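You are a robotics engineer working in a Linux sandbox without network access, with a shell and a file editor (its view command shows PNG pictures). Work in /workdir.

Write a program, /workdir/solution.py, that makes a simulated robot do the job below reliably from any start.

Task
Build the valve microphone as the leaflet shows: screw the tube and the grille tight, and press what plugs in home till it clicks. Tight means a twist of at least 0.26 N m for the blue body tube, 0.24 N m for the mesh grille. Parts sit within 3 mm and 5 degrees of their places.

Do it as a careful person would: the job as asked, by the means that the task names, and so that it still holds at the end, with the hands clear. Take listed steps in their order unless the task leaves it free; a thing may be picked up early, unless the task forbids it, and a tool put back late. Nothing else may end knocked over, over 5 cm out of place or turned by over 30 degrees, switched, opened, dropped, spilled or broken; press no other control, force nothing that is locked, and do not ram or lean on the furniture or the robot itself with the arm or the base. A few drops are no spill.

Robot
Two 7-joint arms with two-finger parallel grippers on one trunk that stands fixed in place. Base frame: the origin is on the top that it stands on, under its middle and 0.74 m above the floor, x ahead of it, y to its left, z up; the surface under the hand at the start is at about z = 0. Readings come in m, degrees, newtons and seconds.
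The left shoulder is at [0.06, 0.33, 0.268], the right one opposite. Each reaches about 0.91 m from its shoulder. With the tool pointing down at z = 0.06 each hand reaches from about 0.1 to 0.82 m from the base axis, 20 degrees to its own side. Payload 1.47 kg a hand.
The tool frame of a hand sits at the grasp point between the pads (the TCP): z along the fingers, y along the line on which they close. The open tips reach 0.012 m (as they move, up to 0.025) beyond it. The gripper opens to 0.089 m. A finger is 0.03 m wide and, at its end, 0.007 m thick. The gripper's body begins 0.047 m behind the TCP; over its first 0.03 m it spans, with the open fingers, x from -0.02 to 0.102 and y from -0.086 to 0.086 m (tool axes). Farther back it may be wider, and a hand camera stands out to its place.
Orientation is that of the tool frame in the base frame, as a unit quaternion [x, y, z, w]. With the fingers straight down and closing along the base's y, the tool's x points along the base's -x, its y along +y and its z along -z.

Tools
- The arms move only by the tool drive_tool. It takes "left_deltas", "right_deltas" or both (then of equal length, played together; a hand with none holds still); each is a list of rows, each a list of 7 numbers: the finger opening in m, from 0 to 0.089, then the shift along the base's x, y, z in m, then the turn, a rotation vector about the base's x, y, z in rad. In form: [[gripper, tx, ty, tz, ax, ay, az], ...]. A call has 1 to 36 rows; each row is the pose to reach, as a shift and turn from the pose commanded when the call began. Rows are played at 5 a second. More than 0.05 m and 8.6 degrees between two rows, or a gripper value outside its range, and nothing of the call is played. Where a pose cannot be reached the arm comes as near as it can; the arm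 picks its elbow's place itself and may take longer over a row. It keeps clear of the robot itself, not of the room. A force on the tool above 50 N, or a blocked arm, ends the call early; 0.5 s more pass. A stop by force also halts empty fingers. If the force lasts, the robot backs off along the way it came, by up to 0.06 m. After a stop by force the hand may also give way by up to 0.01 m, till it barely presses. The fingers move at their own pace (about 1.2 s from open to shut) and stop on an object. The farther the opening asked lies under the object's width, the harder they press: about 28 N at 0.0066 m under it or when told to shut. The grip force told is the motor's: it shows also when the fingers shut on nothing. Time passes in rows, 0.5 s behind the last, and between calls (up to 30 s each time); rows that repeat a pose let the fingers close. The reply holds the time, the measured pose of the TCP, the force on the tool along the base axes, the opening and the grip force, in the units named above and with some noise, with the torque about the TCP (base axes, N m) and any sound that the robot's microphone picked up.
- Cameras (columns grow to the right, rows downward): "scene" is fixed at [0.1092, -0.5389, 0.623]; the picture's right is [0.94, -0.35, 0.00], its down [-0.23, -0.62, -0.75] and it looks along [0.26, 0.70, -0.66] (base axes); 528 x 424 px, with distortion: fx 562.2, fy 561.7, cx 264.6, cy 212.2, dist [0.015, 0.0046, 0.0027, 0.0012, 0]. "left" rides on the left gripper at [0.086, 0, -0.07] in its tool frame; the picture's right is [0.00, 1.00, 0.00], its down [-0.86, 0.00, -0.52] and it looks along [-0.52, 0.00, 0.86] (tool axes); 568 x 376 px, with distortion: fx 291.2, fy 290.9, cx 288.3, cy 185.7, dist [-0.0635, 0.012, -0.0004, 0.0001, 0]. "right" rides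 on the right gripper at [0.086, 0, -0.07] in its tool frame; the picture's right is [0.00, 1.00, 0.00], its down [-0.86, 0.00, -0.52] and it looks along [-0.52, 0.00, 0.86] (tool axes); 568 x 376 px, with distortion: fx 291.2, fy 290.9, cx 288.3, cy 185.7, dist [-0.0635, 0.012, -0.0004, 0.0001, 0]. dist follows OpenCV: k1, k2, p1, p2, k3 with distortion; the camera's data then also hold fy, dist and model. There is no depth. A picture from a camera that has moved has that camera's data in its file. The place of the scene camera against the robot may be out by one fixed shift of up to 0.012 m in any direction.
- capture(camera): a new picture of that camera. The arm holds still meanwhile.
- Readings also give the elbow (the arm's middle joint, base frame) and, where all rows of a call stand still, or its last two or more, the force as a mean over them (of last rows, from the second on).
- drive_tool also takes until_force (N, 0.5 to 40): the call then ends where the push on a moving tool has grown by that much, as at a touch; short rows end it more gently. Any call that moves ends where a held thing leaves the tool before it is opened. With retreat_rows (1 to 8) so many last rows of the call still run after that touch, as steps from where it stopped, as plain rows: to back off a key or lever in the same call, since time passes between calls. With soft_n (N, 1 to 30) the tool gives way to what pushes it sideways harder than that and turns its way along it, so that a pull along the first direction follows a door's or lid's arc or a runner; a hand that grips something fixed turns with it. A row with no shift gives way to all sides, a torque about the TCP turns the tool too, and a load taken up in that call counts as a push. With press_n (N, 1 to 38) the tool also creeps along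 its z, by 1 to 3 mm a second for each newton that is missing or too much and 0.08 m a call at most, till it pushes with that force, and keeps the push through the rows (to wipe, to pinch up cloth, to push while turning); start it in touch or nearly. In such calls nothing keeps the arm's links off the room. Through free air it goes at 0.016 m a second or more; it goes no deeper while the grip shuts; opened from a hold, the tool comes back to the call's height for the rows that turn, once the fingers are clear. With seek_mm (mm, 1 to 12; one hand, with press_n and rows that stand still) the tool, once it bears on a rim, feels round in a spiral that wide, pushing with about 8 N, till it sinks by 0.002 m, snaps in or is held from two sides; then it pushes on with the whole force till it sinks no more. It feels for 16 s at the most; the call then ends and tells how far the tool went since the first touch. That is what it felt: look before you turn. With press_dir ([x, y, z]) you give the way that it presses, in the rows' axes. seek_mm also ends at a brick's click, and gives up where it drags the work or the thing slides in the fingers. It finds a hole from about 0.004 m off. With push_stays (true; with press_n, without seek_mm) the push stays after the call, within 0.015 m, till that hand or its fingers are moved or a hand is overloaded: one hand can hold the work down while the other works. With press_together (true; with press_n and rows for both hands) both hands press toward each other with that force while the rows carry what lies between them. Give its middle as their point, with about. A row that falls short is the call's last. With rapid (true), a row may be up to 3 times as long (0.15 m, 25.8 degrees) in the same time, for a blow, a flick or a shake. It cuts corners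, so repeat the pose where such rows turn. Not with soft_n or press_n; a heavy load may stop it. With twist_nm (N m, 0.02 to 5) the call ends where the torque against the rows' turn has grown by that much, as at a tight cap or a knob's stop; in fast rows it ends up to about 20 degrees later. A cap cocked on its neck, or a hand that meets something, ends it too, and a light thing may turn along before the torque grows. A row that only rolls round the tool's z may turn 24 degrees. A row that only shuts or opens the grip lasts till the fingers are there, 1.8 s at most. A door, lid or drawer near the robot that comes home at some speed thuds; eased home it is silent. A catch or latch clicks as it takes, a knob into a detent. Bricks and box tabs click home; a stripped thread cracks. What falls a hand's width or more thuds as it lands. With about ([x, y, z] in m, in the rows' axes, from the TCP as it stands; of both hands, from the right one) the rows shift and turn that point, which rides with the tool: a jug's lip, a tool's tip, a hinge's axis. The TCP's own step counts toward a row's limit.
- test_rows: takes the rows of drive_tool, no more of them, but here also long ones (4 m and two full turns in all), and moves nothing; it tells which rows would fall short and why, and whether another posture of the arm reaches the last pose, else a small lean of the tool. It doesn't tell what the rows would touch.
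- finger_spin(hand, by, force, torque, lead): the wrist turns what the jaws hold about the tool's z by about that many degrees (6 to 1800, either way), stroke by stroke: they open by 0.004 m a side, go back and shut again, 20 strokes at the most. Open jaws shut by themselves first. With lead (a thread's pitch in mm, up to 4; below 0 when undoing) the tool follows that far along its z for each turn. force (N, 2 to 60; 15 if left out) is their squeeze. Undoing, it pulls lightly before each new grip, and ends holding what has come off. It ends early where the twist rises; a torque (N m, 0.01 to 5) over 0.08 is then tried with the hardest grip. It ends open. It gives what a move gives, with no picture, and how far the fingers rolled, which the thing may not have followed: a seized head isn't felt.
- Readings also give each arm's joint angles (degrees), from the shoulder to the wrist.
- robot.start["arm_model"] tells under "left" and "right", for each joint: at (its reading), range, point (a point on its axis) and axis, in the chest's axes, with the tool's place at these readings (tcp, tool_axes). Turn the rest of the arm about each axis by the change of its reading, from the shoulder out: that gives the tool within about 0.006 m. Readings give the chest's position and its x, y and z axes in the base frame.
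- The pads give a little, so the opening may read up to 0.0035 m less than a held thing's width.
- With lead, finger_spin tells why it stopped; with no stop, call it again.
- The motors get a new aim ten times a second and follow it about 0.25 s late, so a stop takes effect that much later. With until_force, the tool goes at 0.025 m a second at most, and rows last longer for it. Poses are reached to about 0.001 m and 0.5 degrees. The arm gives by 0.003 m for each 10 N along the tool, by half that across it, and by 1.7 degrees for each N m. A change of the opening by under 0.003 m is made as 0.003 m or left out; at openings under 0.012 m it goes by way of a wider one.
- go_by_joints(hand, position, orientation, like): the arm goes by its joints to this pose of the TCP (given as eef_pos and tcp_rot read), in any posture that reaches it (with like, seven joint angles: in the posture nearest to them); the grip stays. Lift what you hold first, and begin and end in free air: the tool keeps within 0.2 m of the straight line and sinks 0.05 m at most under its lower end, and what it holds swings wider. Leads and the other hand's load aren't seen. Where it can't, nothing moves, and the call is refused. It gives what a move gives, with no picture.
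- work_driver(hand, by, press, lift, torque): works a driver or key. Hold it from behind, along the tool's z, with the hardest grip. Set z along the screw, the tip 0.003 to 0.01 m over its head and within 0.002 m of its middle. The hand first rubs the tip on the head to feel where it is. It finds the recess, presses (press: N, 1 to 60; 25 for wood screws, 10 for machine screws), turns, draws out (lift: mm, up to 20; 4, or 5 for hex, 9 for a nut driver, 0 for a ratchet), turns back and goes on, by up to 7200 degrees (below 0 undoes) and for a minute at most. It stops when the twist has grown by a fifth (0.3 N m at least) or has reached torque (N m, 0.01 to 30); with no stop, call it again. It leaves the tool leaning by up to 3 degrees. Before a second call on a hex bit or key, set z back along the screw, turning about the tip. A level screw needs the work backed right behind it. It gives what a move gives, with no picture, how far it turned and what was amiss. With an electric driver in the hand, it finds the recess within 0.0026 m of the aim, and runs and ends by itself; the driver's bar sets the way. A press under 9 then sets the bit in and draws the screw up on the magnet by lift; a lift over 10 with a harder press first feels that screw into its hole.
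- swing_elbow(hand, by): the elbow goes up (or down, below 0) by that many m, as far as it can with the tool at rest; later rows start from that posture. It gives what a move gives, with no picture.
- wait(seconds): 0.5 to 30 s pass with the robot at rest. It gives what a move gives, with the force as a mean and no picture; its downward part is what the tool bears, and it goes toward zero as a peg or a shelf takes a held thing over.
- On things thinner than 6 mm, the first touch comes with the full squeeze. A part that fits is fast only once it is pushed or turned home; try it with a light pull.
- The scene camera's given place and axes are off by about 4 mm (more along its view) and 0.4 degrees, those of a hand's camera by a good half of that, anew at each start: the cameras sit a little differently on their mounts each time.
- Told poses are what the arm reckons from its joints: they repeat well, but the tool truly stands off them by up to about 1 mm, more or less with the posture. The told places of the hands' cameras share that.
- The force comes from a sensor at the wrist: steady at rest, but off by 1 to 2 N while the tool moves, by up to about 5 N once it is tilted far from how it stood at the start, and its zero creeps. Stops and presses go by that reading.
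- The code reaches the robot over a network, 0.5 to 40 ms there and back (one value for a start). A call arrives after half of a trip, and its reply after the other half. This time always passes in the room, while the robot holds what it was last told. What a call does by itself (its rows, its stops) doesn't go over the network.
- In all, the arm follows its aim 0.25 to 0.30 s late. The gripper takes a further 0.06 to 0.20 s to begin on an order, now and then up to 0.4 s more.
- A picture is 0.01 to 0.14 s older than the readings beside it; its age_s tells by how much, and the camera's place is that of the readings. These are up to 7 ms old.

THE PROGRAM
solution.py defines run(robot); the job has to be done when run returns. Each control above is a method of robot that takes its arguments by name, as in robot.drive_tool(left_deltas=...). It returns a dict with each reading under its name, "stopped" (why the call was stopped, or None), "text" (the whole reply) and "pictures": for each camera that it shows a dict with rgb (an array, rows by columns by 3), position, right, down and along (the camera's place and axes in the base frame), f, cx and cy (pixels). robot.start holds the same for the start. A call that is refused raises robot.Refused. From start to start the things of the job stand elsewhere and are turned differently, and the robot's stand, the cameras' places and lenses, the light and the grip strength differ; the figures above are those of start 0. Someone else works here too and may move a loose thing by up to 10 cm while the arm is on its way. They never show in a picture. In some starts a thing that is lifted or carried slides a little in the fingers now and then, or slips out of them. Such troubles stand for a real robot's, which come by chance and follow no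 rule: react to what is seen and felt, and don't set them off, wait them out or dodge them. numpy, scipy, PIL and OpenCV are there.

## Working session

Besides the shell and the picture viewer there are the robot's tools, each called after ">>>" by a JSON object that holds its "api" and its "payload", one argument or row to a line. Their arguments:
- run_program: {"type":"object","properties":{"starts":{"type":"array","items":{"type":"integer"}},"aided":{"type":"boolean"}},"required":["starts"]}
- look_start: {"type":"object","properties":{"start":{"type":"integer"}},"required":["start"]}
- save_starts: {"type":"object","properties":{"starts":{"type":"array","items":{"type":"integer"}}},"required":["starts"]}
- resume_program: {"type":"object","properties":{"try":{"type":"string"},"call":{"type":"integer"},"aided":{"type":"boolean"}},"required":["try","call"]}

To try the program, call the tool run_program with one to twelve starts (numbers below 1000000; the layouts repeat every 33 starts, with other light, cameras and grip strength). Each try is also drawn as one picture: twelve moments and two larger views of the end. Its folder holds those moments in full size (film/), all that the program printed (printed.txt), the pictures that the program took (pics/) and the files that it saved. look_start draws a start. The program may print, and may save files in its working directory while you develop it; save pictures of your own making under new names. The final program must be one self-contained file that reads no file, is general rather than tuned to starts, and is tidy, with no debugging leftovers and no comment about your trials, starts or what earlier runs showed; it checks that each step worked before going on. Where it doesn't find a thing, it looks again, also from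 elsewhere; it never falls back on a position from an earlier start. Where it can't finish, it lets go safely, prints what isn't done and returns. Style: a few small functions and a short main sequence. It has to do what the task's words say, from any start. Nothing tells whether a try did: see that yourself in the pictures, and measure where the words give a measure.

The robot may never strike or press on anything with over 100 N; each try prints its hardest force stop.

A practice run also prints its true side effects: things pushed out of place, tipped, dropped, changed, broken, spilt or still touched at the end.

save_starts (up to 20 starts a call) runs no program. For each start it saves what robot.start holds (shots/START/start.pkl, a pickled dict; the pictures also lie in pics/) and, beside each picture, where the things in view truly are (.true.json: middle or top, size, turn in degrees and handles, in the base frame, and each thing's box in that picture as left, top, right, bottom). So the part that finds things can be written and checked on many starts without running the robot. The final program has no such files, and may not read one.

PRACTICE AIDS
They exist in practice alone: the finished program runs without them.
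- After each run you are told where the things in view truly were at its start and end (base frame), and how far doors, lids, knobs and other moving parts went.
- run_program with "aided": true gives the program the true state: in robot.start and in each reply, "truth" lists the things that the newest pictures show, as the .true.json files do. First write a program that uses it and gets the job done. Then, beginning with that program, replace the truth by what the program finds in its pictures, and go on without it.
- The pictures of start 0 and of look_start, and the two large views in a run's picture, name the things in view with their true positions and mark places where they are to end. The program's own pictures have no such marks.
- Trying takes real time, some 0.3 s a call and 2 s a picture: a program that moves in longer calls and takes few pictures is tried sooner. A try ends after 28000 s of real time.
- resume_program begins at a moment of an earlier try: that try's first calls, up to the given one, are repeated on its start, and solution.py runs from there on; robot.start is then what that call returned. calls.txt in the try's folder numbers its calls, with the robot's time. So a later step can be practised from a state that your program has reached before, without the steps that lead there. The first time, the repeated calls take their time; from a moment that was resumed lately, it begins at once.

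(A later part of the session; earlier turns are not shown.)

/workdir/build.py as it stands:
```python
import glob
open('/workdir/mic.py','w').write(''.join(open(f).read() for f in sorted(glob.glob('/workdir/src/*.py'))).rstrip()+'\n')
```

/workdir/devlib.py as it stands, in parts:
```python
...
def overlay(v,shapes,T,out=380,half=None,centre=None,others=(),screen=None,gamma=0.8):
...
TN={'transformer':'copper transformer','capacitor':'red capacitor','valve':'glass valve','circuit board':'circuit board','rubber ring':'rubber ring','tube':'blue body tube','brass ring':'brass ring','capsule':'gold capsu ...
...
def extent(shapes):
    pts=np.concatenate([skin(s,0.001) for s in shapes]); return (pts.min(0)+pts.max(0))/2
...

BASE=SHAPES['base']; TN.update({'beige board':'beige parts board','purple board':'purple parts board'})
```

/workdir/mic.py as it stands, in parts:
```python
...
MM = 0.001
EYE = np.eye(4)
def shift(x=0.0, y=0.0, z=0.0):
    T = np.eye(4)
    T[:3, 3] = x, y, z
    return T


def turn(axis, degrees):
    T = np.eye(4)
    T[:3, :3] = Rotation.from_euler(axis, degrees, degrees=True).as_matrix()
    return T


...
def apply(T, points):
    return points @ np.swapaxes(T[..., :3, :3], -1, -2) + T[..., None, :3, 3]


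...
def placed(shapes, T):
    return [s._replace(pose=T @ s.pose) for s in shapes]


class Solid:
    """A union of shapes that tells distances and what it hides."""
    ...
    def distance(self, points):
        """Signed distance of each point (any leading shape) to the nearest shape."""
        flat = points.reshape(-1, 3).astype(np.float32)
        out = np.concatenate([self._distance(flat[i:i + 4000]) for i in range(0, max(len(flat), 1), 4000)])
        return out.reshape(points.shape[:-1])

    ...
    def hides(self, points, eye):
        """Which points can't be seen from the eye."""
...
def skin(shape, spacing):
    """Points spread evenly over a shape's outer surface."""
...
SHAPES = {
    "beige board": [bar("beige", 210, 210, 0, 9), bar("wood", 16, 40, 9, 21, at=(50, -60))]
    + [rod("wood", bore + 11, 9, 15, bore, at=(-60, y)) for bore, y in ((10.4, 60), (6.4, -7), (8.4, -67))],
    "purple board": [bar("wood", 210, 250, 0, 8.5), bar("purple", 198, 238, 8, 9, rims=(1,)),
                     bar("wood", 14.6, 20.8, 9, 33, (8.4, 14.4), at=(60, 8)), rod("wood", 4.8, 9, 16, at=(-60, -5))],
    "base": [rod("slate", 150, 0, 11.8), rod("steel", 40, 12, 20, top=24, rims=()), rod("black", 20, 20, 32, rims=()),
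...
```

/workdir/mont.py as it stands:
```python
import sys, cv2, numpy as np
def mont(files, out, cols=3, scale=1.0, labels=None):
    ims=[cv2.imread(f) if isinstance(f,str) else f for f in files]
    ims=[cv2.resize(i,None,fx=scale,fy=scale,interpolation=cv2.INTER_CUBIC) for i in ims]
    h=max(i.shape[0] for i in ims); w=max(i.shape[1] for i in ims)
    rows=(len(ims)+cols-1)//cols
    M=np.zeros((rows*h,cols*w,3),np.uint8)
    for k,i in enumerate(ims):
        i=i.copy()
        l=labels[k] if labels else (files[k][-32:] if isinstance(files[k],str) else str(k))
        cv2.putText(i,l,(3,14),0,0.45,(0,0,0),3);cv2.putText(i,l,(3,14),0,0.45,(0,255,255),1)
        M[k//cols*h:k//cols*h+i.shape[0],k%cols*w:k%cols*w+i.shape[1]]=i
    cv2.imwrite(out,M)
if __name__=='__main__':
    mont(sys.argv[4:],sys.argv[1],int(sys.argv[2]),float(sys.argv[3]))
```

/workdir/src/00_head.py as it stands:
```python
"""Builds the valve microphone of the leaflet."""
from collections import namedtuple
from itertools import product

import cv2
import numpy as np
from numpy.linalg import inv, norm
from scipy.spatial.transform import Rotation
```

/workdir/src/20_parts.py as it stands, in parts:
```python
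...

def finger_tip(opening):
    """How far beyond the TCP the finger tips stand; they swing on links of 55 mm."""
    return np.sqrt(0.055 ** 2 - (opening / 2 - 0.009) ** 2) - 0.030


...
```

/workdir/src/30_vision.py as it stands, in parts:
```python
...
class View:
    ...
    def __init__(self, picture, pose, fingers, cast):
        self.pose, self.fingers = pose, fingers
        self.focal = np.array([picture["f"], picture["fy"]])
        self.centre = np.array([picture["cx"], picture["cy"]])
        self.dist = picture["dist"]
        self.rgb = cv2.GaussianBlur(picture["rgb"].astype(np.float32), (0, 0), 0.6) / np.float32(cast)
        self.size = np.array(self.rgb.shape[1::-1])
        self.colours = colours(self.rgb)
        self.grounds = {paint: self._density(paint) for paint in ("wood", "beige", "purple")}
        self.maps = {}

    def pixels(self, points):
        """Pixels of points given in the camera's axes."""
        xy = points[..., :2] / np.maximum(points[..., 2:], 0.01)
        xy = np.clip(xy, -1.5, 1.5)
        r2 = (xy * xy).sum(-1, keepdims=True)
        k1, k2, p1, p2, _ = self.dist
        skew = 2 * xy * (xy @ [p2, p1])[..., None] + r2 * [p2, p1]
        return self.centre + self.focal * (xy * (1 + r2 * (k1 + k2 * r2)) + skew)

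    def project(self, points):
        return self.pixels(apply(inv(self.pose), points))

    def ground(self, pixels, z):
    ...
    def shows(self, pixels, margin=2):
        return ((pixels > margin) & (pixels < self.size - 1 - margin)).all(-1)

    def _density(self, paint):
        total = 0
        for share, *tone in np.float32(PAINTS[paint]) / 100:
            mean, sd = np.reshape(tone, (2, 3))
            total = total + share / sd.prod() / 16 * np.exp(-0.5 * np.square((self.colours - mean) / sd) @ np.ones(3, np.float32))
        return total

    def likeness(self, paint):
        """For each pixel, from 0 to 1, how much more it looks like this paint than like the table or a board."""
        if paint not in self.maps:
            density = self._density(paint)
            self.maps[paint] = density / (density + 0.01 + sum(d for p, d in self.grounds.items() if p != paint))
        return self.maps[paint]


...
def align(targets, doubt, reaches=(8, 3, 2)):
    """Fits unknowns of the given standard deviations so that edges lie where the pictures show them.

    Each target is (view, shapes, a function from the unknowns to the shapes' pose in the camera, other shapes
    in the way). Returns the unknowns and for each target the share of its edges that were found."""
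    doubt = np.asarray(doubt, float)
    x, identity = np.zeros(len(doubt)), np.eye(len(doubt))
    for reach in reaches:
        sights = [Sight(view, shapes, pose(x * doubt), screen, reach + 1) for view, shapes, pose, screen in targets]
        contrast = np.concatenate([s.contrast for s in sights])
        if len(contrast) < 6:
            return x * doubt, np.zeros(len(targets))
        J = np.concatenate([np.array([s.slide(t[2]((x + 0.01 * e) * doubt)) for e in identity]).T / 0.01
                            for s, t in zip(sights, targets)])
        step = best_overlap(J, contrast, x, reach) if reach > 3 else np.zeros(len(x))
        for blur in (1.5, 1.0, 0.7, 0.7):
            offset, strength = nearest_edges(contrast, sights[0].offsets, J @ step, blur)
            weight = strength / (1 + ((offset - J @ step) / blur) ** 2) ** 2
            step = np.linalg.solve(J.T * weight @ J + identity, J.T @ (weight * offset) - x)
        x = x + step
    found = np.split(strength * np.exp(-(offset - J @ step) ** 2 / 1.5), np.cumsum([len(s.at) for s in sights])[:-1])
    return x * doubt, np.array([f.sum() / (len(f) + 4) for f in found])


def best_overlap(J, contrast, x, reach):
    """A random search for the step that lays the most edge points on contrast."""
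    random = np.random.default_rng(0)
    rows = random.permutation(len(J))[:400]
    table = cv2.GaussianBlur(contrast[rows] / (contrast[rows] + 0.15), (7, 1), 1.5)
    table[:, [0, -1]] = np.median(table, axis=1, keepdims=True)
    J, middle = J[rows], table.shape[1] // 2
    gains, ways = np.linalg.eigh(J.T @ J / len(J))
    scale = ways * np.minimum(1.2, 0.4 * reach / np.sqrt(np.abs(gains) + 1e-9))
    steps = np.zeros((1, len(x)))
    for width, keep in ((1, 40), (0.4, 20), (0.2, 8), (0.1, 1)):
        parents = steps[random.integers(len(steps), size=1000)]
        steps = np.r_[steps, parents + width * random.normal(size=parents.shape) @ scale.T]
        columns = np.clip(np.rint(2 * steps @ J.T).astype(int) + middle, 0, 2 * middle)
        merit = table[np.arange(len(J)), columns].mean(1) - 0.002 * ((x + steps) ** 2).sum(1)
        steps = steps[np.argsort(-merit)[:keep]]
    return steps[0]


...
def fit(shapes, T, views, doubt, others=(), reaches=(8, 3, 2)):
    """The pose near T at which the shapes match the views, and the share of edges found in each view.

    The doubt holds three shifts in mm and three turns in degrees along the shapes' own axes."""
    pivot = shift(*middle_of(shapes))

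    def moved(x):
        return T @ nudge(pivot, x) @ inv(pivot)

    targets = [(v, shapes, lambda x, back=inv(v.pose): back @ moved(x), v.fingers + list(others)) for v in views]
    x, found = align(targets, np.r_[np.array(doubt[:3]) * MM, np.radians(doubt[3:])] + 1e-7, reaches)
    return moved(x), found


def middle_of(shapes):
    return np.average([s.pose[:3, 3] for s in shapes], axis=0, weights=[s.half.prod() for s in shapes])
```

View /workdir/v/a.png

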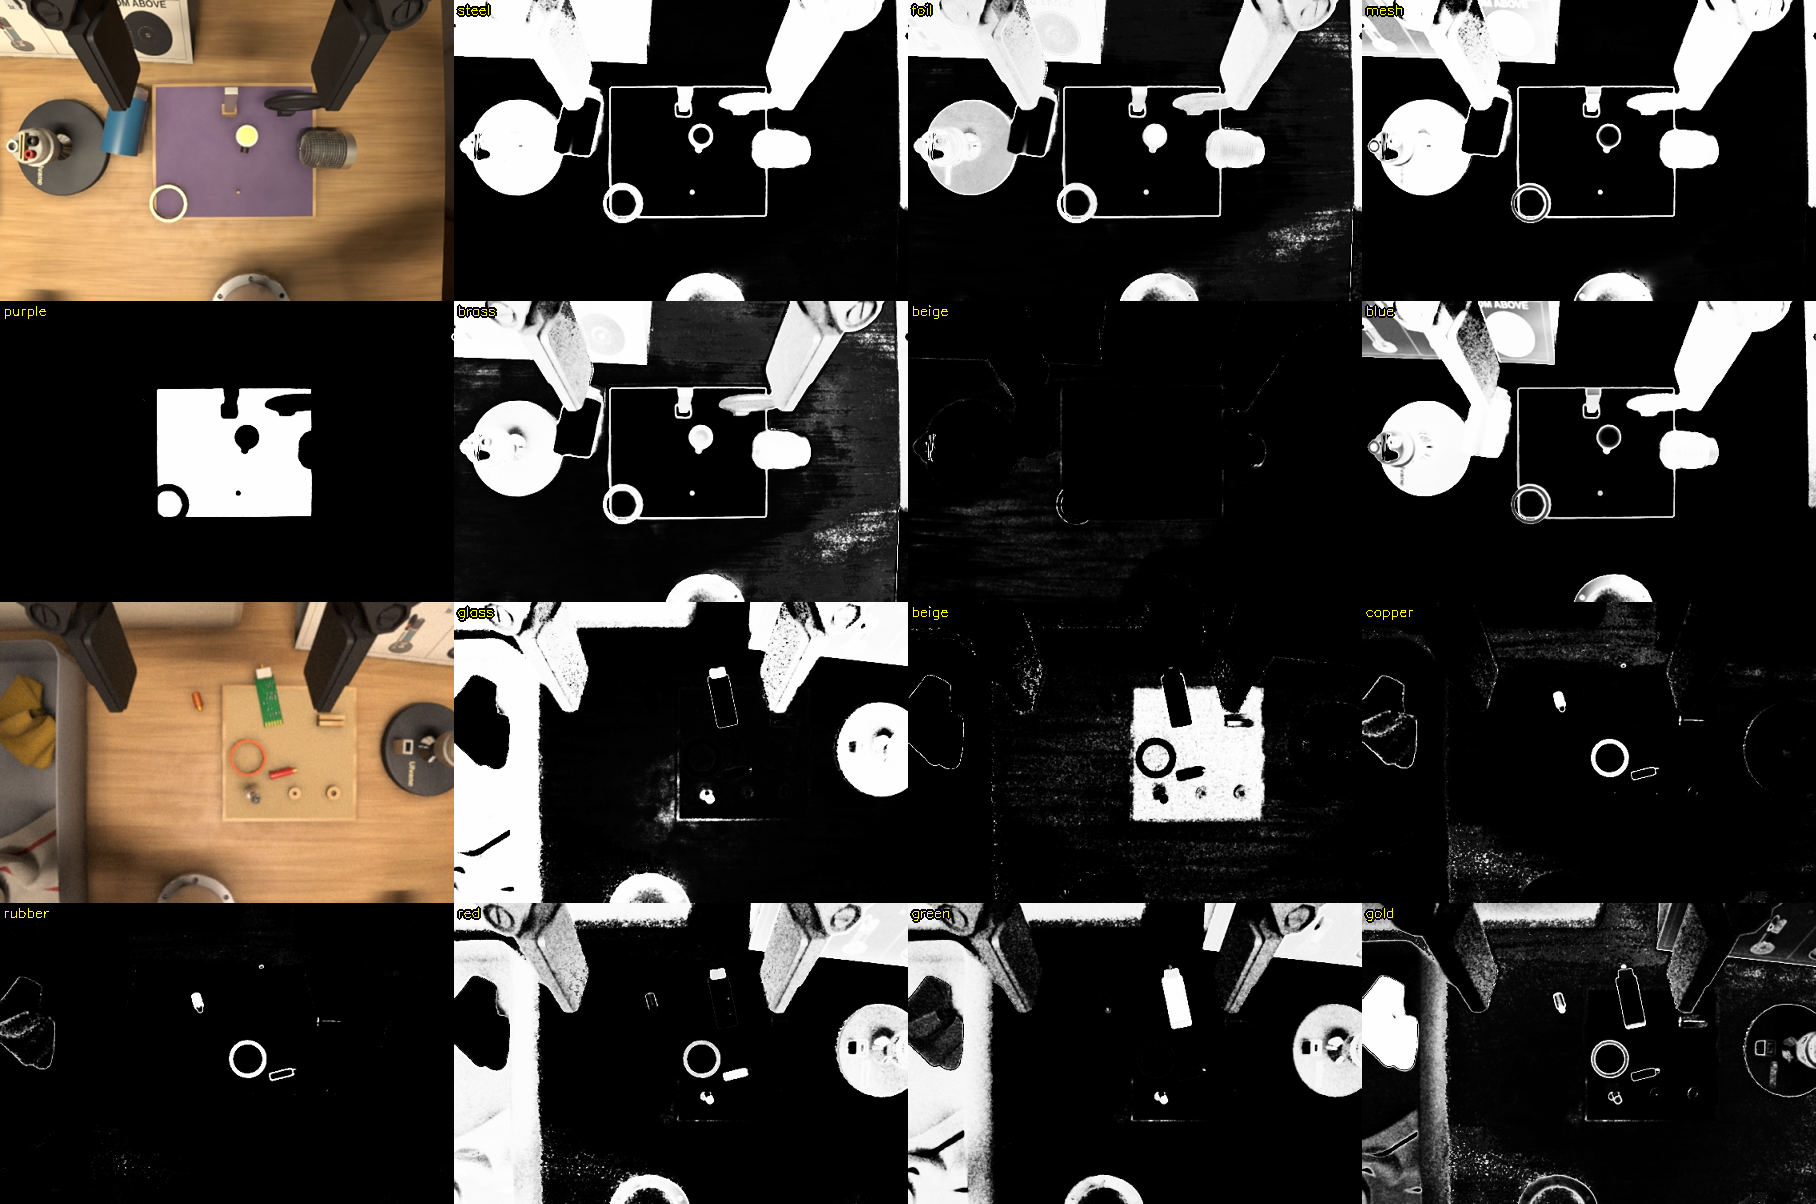

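```bash
cd /workdir && python3 - <<'E'
s=open('src/30_vision.py').read()
s=s.replace('''        self.maps = {}

''','''        self.strange = 0.01 + 0.1 * self._density("steel")
        self.blind = self.covered(fingers)
        self.maps = {}

''').replace("density / (density + 0.01 + sum(","density / (density + self.strange + sum(")
s=s.replace('''    def _density(''','''    def covered(self, shapes):
        """The pixels that these shapes cover, and the picture's border."""
        mask = np.ones(self.size[::-1], np.uint8)
        mask[1:-1, 1:-1] = 0
        for shape in shapes:
            points = apply(inv(self.pose), skin(shape, shape.half.max() / 5))
            if (points[:, 2] > 0.02).sum() > 2:
                hull = cv2.convexHull(np.int32(np.rint(self.pixels(points[points[:, 2] > 0.02]))))
                cv2.polylines(cv2.fillConvexPoly(mask, hull, 1), [hull], True, 1, 4)
        return mask > 0

    def _density(''')
s=s.replace('''        xy = points[..., :2] / np.maximum(points[..., 2:], 0.01)
        xy = np.clip(xy, -1.5, 1.5)
        r2 = (xy * xy).sum(-1, keepdims=True)
        k1, k2, p1, p2, _ = self.dist
        skew = 2 * xy * (xy @ [p2, p1])[..., None] + r2 * [p2, p1]
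        return self.centre + self.focal * (xy * (1 + r2 * (k1 + k2 * r2)) + skew)
''','''        depth = np.maximum(points[..., 2], 0.001)
        x, y = np.clip(points[..., 0] / depth, -1.5, 1.5), np.clip(points[..., 1] / depth, -1.5, 1.5)
        r2 = x * x + y * y
        k1, k2, p1, p2, _ = self.dist
        scale = 1 + r2 * (k1 + k2 * r2) + 2 * (p2 * x + p1 * y)
        (fx, fy), (cx, cy) = self.focal.tolist(), self.centre.tolist()
        return np.stack([cx + fx * (x * scale + p2 * r2), cy + fy * (y * scale + p1 * r2)], axis=-1)
''').replace('''        return self.pixels(apply(inv(self.pose), points))
''','''        return self.pixels(apply(inv(self.pose).astype(points.dtype), points))
''')
open('src/30_vision.py','w').write(s)
E
cat > src/40_finding.py <<'E'


# ---------------------------------------------------------------- finding things

RANDOM = np.random.default_rng(0)
TABLE = np.array([[0.10, -0.66], [0.56, 0.72]])
FLAT = ("beige board", "purple board", "base")


@cache
def surface(name):
    """Points on a thing's outside, and for each the number of the shape that it lies on."""
    shapes = SHAPES[name]
    patches = [skin(s, max(0.0015, s.half.max() / 12)) for s in shapes]
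    points, owner = np.concatenate(patches), np.repeat(np.arange(len(shapes)), [len(p) for p in patches])
    outside = Solid(shapes).distance(points) > -0.00005
    return points[outside], owner[outside]


@cache
def resting(name, way):
    """The pose of a thing that stands (way 0), lies (1) or stands on its head (2) with its middle over the origin."""
    T = turn("y", 90 * way)
    points = apply(T, surface(name)[0])
    return shift(*-(points.min(0) + points.max(0))[:2] / 2, -points[:, 2].min()) @ T


@cache
def probes(name, way):
    """Points that show on a resting thing, points in the air next to them, and the shapes whose paint tells them apart."""
    T = resting(name, way)
    points, owner = apply(T, surface(name)[0]), surface(name)[1]
    eyes = RANDOM.normal([0, 0, 0.4], 0.12, points.shape)
    seen = ~Solid(placed(SHAPES[name], T)).hides(points, eyes)
    points, owner = points[seen], owner[seen]
    weight = np.bincount(owner)[owner] ** -0.5
    on = RANDOM.choice(len(points), 90, p=weight / weight.sum())
    around = RANDOM.uniform(points.min(0) - 0.01, points.max(0) + 0.01, (20000, 3))
    gap, nearest = KDTree(apply(T, surface(name)[0])[:, :2]).query(around[:, :2])
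    beside = np.flatnonzero(np.abs(gap - 0.0065) < 0.002 + 0.001 * (name not in FLAT))[:90]
    around[:, 2] = np.minimum(apply(T, surface(name)[0])[nearest, 2], points[:, 2].mean())
    return apply(inv(T), np.stack([points[on], around[beside]], axis=1)), np.c_[owner[on], surface(name)[1][nearest[beside]]]


def colour_match(name, way, poses, views, count=None):
    """For each pose, from -1 to 1: how much more the thing's paints show on it than beside it."""
    points, owner = (x[:count] for x in probes(name, way))
    points = apply(poses.astype(np.float32), np.float32(points).reshape(-1, 3))
    total, seen, least = np.zeros((3,) + points.shape[:2], np.float32)
    for view in views:
        column, row = np.moveaxis(np.clip(view.project(points) + 0.5, 0, view.size - 1).astype(int), -1, 0)
        like = np.array([view.likeness(s.paint) for s in SHAPES[name]])[owner.ravel(), row, column]
        shown = ~view.blind[row, column]
        total, seen, least = total + like * shown, seen + shown, np.maximum(least, (1 - like) * shown)
    on, beside = (total - 0.5 * seen) / np.maximum(seen, 1), least - 0.5 * (seen > 0)
    return on[:, ::2].mean(1) + beside[:, 1::2].mean(1) * (count is None or count > 2)


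def guesses(name, way, views, area):
    """The few poses in this area at which a resting thing best suits the colours, found by a narrowing random search."""
    loose = name not in FLAT
    size = np.ptp(surface(name)[0], axis=0).max()
    spread = np.array([0.002 + size / 20, 0.002 + size / 20, 0.003 * loose, 0.3, 0.12 * loose, 0.12 * loose])

    def poses(x):
        T = np.tile(EYE, (len(x), 1, 1))
        T[:, :3, :3], T[:, :3, 3] = Rotation.from_euler("ZYX", x[:, 3:]).as_matrix(), x[:, :3]
        return T @ resting(name, way)

    def best(x, keep, count=None):
        merit = colour_match(name, way, poses(x), views, count) - ((x[:, 2] - 0.005 * loose) / 0.045) ** 2 - 0.3 * (x[:, 4:] ** 2).sum(1)
        return x[np.argsort(-merit)[:keep]]

    def thinned(x, apart, keep):
        close = norm(x[:, None, :2] - x[:, :2], axis=2) < apart
        return x[np.tril(close, -1).sum(1) < keep]

    count = int(np.ptp(area, axis=0).prod() * (2e5 if loose else 2e4)) + 2000
    x = RANDOM.uniform(np.r_[area[0], 0, 0, 0, 0], np.r_[area[1], 0.009 * loose, 2 * np.pi, 0, 0], (count, 6))
    x = best(best(best(x, count // 6, 2), count // 60 + 200, 10), 300)
    for width in (1, 1, 0.6, 0.4, 0.25):
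        x = thinned(x, 0.03, 8)[:40]
        young = np.repeat(x, 16, axis=0)
        young += width * spread * RANDOM.normal(size=young.shape)
        young[::4, 3] += RANDOM.integers(1, 4, len(young) // 4) * np.pi / 2
        x = best(np.r_[x, young], 300)
    return poses(thinned(x, 0.03, 1)[:3])


def ways(name):
    return (0,) if name in FLAT or "ring" in name else (0, 1, 2) if name in ("tube", "grille") else (0, 1)


def way_of(T):
    return int(np.round(np.arccos(np.clip(T[2, 2], -1, 1)) / (np.pi / 2)))


def settle(name, T, views, others=()):
    """Fits a resting thing near T to the views' edges. Gives its pose and how well it suits them, from 0 to 1."""
    middle = apply(T, middle_of(SHAPES[name])[None])
    views = [v for v in views if v.shows(v.project(middle), -20)[0]]
    if not views:
        return T, 0.0
    T, found = fit(SHAPES[name], T, views, (4, 4, 0.3, 0, 0, 6) if name in FLAT else (3, 3, 3, 6, 6, 6), others)
    match = colour_match(name, way_of(T), T[None], views)[0]
    return T, np.sqrt(max(match, 0) * found.max())


def search(name, views, area=TABLE, others=()):
    """Candidates (pose, merit) for a thing that rests in this area, the best first."""
    options = [(colour_match(name, way, T[None], views)[0], T) for way in ways(name) for T in guesses(name, way, views, area)]
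    options.sort(key=lambda option: -option[0])
    results = [settle(name, T, views, others) for match, T in options[:4] if match > options[0][0] - 0.3]
    return sorted(results, key=lambda result: -result[1])
E
sed -i 's/^from itertools import product/from functools import cache\nfrom itertools import product/; s/^from scipy.spatial.transform import Rotation/from scipy.spatial import KDTree\nfrom scipy.spatial.transform import Rotation/' src/00_head.py
python3 build.py; cat > t15.py <<'E'
from devlib import *
from multiprocessing import Pool
import sys
names=sys.argv[1].split(',') if len(sys.argv)>1 else list(SHAPES)
def one(s):
    V=[v for v in views(f'007_start{s}') if v.name=='survey']; out={}
    tr={}
    for v in V[::-1]: tr.update(v.truth)
    for n in names:
        t0=time.time(); res=search(n,V); t=tr[TN[n]]; c=extent(SHAPES[n])
        err=[norm(apply(T,c[None])[0]-t['centre'])*1000 for T,m in res]
        T,m=res[0]; e=err[0]
        dt=np.degrees(np.arccos(T[2,2]))-t['tilt']
        if n in FLAT: dt=(np.degrees(np.arctan2(T[1,0],T[0,0]))-t['yaw']+(90 if n=='base' else -90)+180)%360-180
        other=max([r[1] for r,x in zip(res,err) if x>25]+[0])
        v=min(V,key=lambda v:norm(v.pose[:2,3]-T[:2,3]+[0.02,0]))
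        out[n]=(f"{m:.2f}/{other:.2f} {e:3.0f} {dt:4.0f}",time.time()-t0,overlay(v,SHAPES[n],T,out=128),T)
    return out
if __name__=='__main__':
    with Pool(2) as p: R=p.map(one,range(11))
    for n in names: print(f'{n[:8]:8}',' |'.join(r[n][0] for r in R),'%.1fs'%np.mean([r[n][1] for r in R]))
    mont([r[n][2] for r in R for n in names],'v/a.png',len(names),1,['']*200)
    if len(sys.argv)==1: pickle.dump([{n:r[n][3] for n in names} for r in R],open('found7.pkl','wb'))
E
export OMP_NUM_THREADS=1 OPENBLAS_NUM_THREADS=1; time python3 t15.py
```

```text
beige bo 0.21/0.21 277  -67 |0.21/0.21 716  139 |0.21/0.21 243  -92 |0.26/0.26 648  102 |0.25/0.25 691 -113 |0.26/0.26 734  177 |0.22/0.22 245 -173 |0.18/0.18 736 -172 |0.26/0.26 704  107 |0.23/0.23 673   74 |0.24/0.24 721 -172 0.4s
purple b 0.25/0.25 139    5 |0.25/0.25 151   -0 |0.22/0.22 105  -60 |0.27/0.27 125  -75 |0.29/0.29 116  -87 |0.23/0.23 139  -58 |0.19/0.19 104  -91 |0.24/0.24 172   73 |0.22/0.22 191   -9 |0.24/0.24 111   90 |0.24/0.24 110  -86 0.4s
base     0.78/0.34   0   -0 |0.77/0.30   2    0 |0.78/0.34   1    0 |0.78/0.34   1   -0 |0.82/0.38   1   -0 |0.75/0.30   1    0 |0.80/0.37   1   -0 |0.75/0.31   1   -0 |0.79/0.33   1   -1 |0.80/0.35   1   -0 |0.79/0.33   2    0 0.6s
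transfor 0.74/0.25   2    0 |0.68/0.33   2    1 |0.70/0.33   2   13 |0.72/0.00   1    2 |0.84/0.39   2    3 |0.78/0.00   1    1 |0.78/0.00   2   -1 |0.71/0.00   2    3 |0.74/0.00   1    5 |0.75/0.35   1    4 |0.80/0.00   2    5 1.3s
capacito 0.82/0.00   2    1 |0.78/0.00   2    2 |0.71/0.52  16  -97 |0.82/0.00   1   -1 |0.80/0.00   1    2 |0.80/0.00   0    2 |0.81/0.00   2    2 |0.77/0.00   2    1 |0.81/0.00   3   -0 |0.84/0.00   2    1 |0.83/0.00   2    2 1.2s
valve    0.55/0.55 318    8 |0.67/0.50   4    3 |0.67/0.50   2    2 |0.68/0.50   1    4 |0.68/0.56   2   -7 |0.77/0.48   2    3 |0.55/0.52   8    1 |0.53/0.53 288   10 |0.53/0.53 454    1 |0.59/0.46   4    4 |0.75/0.50   4    0 1.3s
circuit  0.74/0.00   1    1 |0.77/0.00   2   -0 |0.78/0.38   1   -1 |0.74/0.22   0   -2 |0.30/0.30 397    8 |0.80/0.00   0    0 |0.83/0.00   3   -0 |0.75/0.00   2   -0 |0.81/0.00   2    2 |0.77/0.00   2   -0 |0.83/0.00   2   -1 1.2s
rubber r 0.87/0.00   2    0 |0.84/0.00   3   -0 |0.88/0.00   1   -0 |0.84/0.00   0    1 |0.92/0.00   3   -0 |0.90/0.00   2    0 |0.87/0.00   2    1 |0.85/0.00   2    2 |0.89/0.00   3    1 |0.87/0.00   1    1 |0.91/0.00   2    0 0.6s
tube     0.65/0.35   2    0 |0.65/0.45   1   -1 |0.77/0.00   1   -0 |0.79/0.38   3    1 |0.79/0.55   1   -0 |0.66/0.34   1    1 |0.73/0.41   1    0 |0.73/0.44   1   -1 |0.69/0.41   2    0 |0.81/0.44   1   -1 |0.75/0.47   2   -1 1.9s
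brass ri 0.84/0.00   0    0 |0.83/0.00   1    1 |0.85/0.00   1    0 |0.85/0.00   1    0 |0.87/0.00   1    0 |0.85/0.00   0    1 |0.82/0.00   2    1 |0.79/0.00   1    2 |0.85/0.00   2    0 |0.83/0.00   2    5 |0.89/0.00   2    1 0.6s
capsule  0.72/0.42   0    2 |0.81/0.48   1   -0 |0.79/0.52   1    0 |0.71/0.43   8    1 |0.82/0.53   1   -1 |0.84/0.00   1   -3 |0.85/0.00   3   -1 |0.84/0.00   2   -4 |0.83/0.00   1   -2 |0.86/0.44   3   -1 |0.82/0.53   2   -1 1.3s
grille   0.72/0.16   0    0 |0.67/0.28   1   -1 |0.62/0.18   1   -1 |0.67/0.67 834  -59 |0.73/0.22   1    0 |0.69/0.31   1   -2 |0.64/0.64 794 -156 |0.67/0.24   1   -1 |0.76/0.26   2   -1 |0.70/0.18   5   -2 |0.76/0.08   2   -1 1.9s
post     0.41/0.41 256   11 |0.53/0.53  94   95 |0.57/0.57 272   23 |0.47/0.47 222    3 |0.52/0.52 184    6 |0.69/0.69 454   14 |0.46/0.46 211   10 |0.42/0.42 121   92 |0.46/0.46 304   11 |0.54/0.54  83   83 |0.49/0.49 332    6 1.2s
pop scre 0.40/0.40 298    4 |0.46/0.38  20   13 |0.54/0.37   5    0 |0.46/0.39  10   10 |0.65/0.39   4    4 |0.68/0.37   4    3 |0.46/0.43  15    7 |0.44/0.36   7   17 |0.39/0.39  55   94 |0.42/0.40   9    8 |0.57/0.43   4    1 1.3s/workdir/t15.py:13: RuntimeWarning: invalid value encountered in arccos
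  dt=np.degrees(np.arccos(T[2,2]))-t['tilt']

real	1m33.713s
user	2m47.924s
sys	0m3.491s
```

View /workdir/v/a.png

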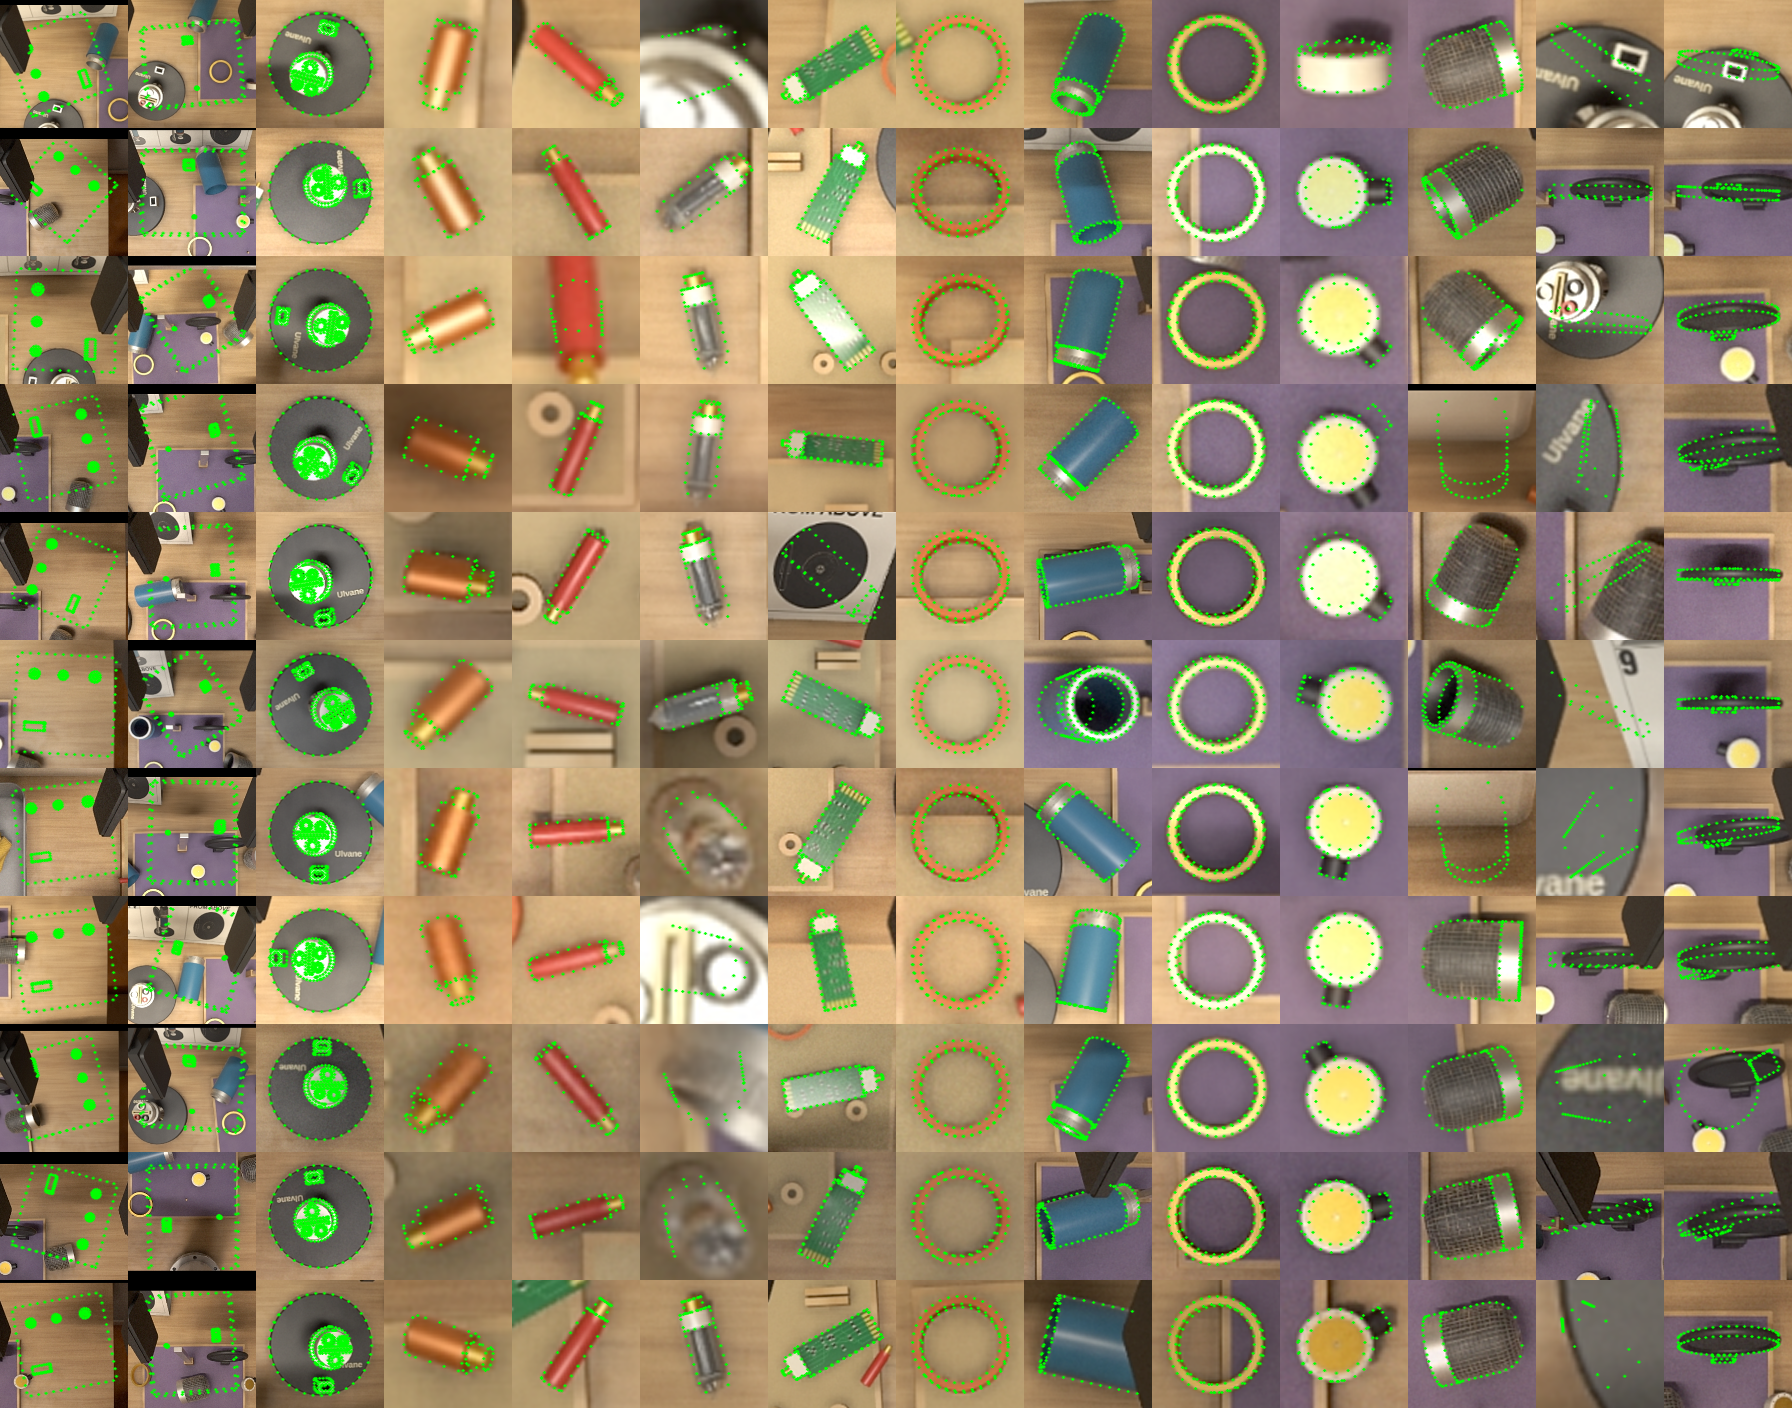

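```bash
cd /workdir && python3 - <<'E'
s=open('src/30_vision.py').read()
s=s.replace("Returns the unknowns and for each target the share of its edges that were found.","Returns the unknowns and the share of the edges that were found.")
s=s.replace("return x * doubt, np.zeros(len(targets))","return x * doubt, 0.0")
a=s.index("    found = np.split("); b=s.index("def best_overlap")
s=s[:a]+"    return x * doubt, np.sum(strength * np.exp(-(offset - J @ step) ** 2 / 1.5)) / (len(J) + 6)\n\n\n"+s[b:]
s=s.replace("and the share of edges found in each view.","and the share of their edges found.")
open('src/30_vision.py','w').write(s)
s=open('src/20_parts.py').read()
s=s.replace('''

def finger_tip''','''
HOLDERS = {"valve": ("beige board", -60, 60), "capacitor": ("beige board", -60, -7), "transformer": ("beige board", -60, -67),
           "circuit board": ("beige board", 50, -60), "capsule": ("purple board", -60, -5), "post": ("purple board", 60, 8),
           "pop screen": ("purple board", 60, -75)}


def finger_tip''',1)
open('src/20_parts.py','w').write(s)
s=open('src/40_finding.py').read()
a=s.index("@cache\ndef probes"); b=s.index("def colour_match")
s=s[:a]+'''@cache
def probes(name, way):
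    """Pairs of a point that shows on a resting thing and a point in the air beside it, and the shapes that they belong to."""
    T = resting(name, way)
    points, owner = apply(T, surface(name)[0]), surface(name)[1]
    seen = ~Solid(placed(SHAPES[name], T)).hides(points, RANDOM.normal([0, 0, 0.4], 0.12, points.shape))
    area = np.array([max(0.0015, s.half.max() / 12) ** 2 for s in SHAPES[name]]) * np.bincount(owner[seen], minlength=owner.max() + 1)
    weight = seen * np.sqrt(area)[owner] / np.bincount(owner, seen).clip(1)[owner]
    on = RANDOM.choice(len(points), 90, p=weight / weight.sum())
    on[:8] = RANDOM.choice(np.flatnonzero(seen & (owner == area.argmax())), 8)
    painted = np.flatnonzero(np.array([s.paint != "wood" for s in SHAPES[name]])[owner])
    around = RANDOM.uniform(points.min(0) - 0.01, points.max(0) + 0.01, (20000, 3))
    gap, nearest = KDTree(points[painted, :2]).query(around[:, :2])
    around[:, 2] = np.minimum(points[painted[nearest], 2], points[seen, 2].mean())
    beside = np.flatnonzero((np.abs(gap - 0.0065) < 0.003) & (Solid(placed(SHAPES[name], T)).distance(around) > 0.001))[:90]
    return apply(inv(T), np.stack([points[on], around[beside]], axis=1)), np.c_[owner[on], owner[painted[nearest[beside]]]]


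'''+s[b:]
s=s.replace("for width in (1, 1, 0.6, 0.4, 0.25):","for width in (1.2, 1, 1, 0.7, 0.5, 0.4, 0.25):").replace("young[::4, 3] += RANDOM.integers(1, 4, len(young) // 4) * np.pi / 2","young[::4, 3] += RANDOM.integers(1, 4, len(young) // 4) * np.pi / 2 * (width > 0.4)")
a=s.index("def settle")
s=s[:a]+'''def settle(name, T, views, others=()):
    """Fits a resting thing near T to the views' edges. Gives its pose and how well it suits them, from 0 to 1."""
    views = [v for v in views if v.shows(v.project(apply(T, middle_of(SHAPES[name])[None])), -20)[0]]
    if not views:
        return T, 0.0
    T, found = fit(SHAPES[name], T, views, (4, 4, 0.3, 0, 0, 6) if name in FLAT else (3, 3, 3, 6, 6, 6), others)
    return T, np.sqrt(max(colour_match(name, way_of(T), T[None], views)[0], 0) * found)


def search(name, views, known, area=TABLE):
    """Candidates (pose, merit) for a thing that rests in this area or in its holder, the best first."""
    others = [s for other, T in known.items() if other != name for s in placed(SHAPES[other], T)]
    others = [s for s in others if s.pose[2, 3] + s.half.max() * (s.half[2] > 0.006) > 0.025]
    views = [view.without(others) for view in views]
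    options = [(colour_match(name, way, T[None], views)[0], T) for way in ways(name) for T in guesses(name, way, views, area)]
    options.sort(key=lambda option: -option[0])
    results = [settle(name, T, views, others) for match, T in options[:4] if match > options[0][0] - 0.25]
    board, x, y = HOLDERS.get(name, (None, 0, 0))
    if board in known:
        results = [(T, merit - 0.15 * (way_of(T) == 0)) for T, merit in results]
        T, found = fit(SHAPES[name], known[board] @ shift(x * MM, y * MM, 0.009), views, (1.5, 1.5, 0.5, 1, 1, 2), others, (3, 2))
        results.append((T, 2 * colour_match(name, 0, T[None], views)[0] * np.sqrt(found)))
    return sorted(results, key=lambda result: -result[1])
'''
open('src/40_finding.py','w').write(s)
s=open('src/30_vision.py').read()
s=s.replace('''    def _density(''','''    def without(self, shapes):
        """The same view, blind where these shapes stand."""
        view = copy(self)
        view.blind = self.blind | self.covered(shapes)
        return view

    def _density(''')
open('src/30_vision.py','w').write(s)
s=open('t15.py').read()
s=s.replace("res=search(n,V);","res=search(n,V,known); known[n]=res[0][0];").replace("    tr={}","    tr={}; known={}").replace("np.arccos(T[2,2])","np.arccos(min(1,T[2,2]))").replace("else list(SHAPES)","else ['base','beige board','purple board','tube','pop screen','post','grille','circuit board','rubber ring','brass ring','capsule','capacitor','transformer','valve']").replace("out=128","out=110")
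open('t15.py','w').write(s)
E
sed -i 's/^from functools import cache/from copy import copy\nfrom functools import cache/' src/00_head.py
python3 build.py; export OMP_NUM_THREADS=1 OPENBLAS_NUM_THREADS=1; time python3 t15.py
```

```text
base     0.76/0.00   0   -0 |0.72/0.00   2    0 |0.76/0.00   1    0 |0.77/0.00   1   -0 |0.79/0.00   1   -0 |0.72/0.00   1    0 |0.78/0.00   1   -0 |0.68/0.00   0   -4 |0.77/0.00   1   -1 |0.74/0.00   1   -0 |0.78/0.00   2    0 0.6s
beige bo 0.54/0.23   2   -0 |0.58/0.26   1   -0 |0.60/0.28   2   -0 |0.55/0.33   1   -0 |0.63/0.30   2   -0 |0.54/0.27   1    0 |0.56/0.29   2   -0 |0.50/0.25   1   -1 |0.48/0.27   2   -1 |0.52/0.28   0   -1 |0.60/0.26   1   -0 0.5s
purple b 0.46/0.28   1  180 |0.54/0.26   1   -0 |0.39/0.28   1  180 |0.44/0.29   2  180 |0.45/0.33   1  180 |0.48/0.32   1   -0 |0.43/0.28   2  180 |0.51/0.18   1    0 |0.39/0.17   1  180 |0.45/0.27   2   -0 |0.42/0.27   2  180 0.5s
tube     0.65/0.00   2   -0 |0.67/0.30   1   -1 |0.74/0.00   1   -0 |0.73/0.00   3    1 |0.73/0.00   1    0 |0.63/0.33   1    1 |0.69/0.25   1    0 |0.73/0.00   1   -1 |0.71/0.00   2    0 |0.73/0.00   2   -1 |0.72/0.00   2   -1 2.1s
pop scre 0.32/0.32  90   84 |0.85/0.22   1    1 |0.36/0.36  48  102 |0.34/0.34 166  111 |0.52/0.30   4    3 |1.21/0.33   1    1 |0.39/0.31   3    2 |0.88/0.31   1    1 |0.32/0.32  55  118 |0.89/0.37   4    0 |0.40/0.35   4    0 1.6s
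post     0.32/0.32 396   95 |0.58/0.32   1    0 |0.34/0.34 169   70 |0.39/0.39  90   96 |0.31/0.31 403   86 |0.51/0.32   1    0 |0.38/0.38  79   82 |0.87/0.32   1    0 |0.31/0.31 100   87 |0.67/0.43   2    0 |0.35/0.33   5    2 1.5s
grille   0.71/0.11   0   -0 |0.56/0.11  11   -9 |0.56/0.18   1   -1 |0.61/0.26   4   -3 |0.72/0.18   1    0 |0.68/0.29   1   -2 |0.55/0.28   3   -1 |0.68/0.23   1   -2 |0.70/0.20   2   -1 |0.61/0.19   4    3 |0.74/0.00   2   -1 2.2s
circuit  0.76/0.25   1    1 |0.77/0.08   2   -0 |0.75/0.01   1   -1 |0.71/0.01   0   -1 |0.81/0.27   1   -1 |0.76/0.01   0    0 |0.80/0.01   3   -0 |0.74/0.03   2   -0 |0.78/0.21   2    2 |0.75/0.00   2   -0 |0.83/0.01   3   -0 1.5s
rubber r 0.87/0.00   2    1 |0.82/0.00   3   -0 |0.87/0.00   1   -0 |0.80/0.00   1    2 |0.89/0.00   3   -0 |0.89/0.00   2    0 |0.83/0.00   2    1 |0.84/0.00   2    2 |0.89/0.00   3    0 |0.83/0.00   2    1 |0.89/0.00   2    1 0.8s
brass ri 0.83/0.00   0    0 |0.84/0.00   1    1 |0.82/0.00   1    1 |0.83/0.00   1    0 |0.83/0.00   1    0 |0.81/0.00   0    0 |0.76/0.00   2    0 |0.75/0.00   1    3 |0.85/0.00   2    0 |0.78/0.00   2    3 |0.85/0.00   3    1 0.7s
capsule  0.48/0.44   0    1 |0.81/0.03   1   -1 |0.78/0.42   1   -1 |0.82/0.51   2   -0 |0.72/0.67   1   -1 |0.77/0.02   1   -2 |0.85/0.46   3   -2 |0.82/0.03   2   -2 |0.78/0.44   1   -2 |0.76/0.08   3   -1 |0.77/0.48   2   -2 1.6s
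capacito 0.81/0.02   2    0 |0.77/0.01   2    2 |0.76/0.02   1    2 |0.77/0.02   1   -2 |0.80/0.03   2    2 |0.78/0.02   0    2 |0.79/0.03   2    2 |0.74/0.02   2    0 |0.78/0.01   3    1 |0.84/0.01   1    1 |0.82/0.05   2   -1 1.5s
transfor 0.69/0.08   2    7 |0.67/0.31   2    2 |0.71/0.30   2    1 |0.63/0.00   2    9 |0.83/0.01   2    4 |0.75/0.01   1    4 |0.77/0.00   2   -3 |0.68/0.02   2    3 |0.72/0.00   2    6 |0.70/0.04   1    7 |0.80/0.03   1    4 1.6s
valve    0.38/0.31   4    0 |0.65/0.37   4    4 |0.69/0.34   3    6 |0.67/0.02   1    4 |0.41/0.41 651    5 |0.71/0.32   3    3 |0.78/0.40   3    0 |0.64/0.38   3    0 |0.89/0.38   2    0 |0.64/0.37   2    0 |0.75/0.04   4    7 1.6s
real	1m52.066s
user	3m19.139s
sys	0m3.915s
```

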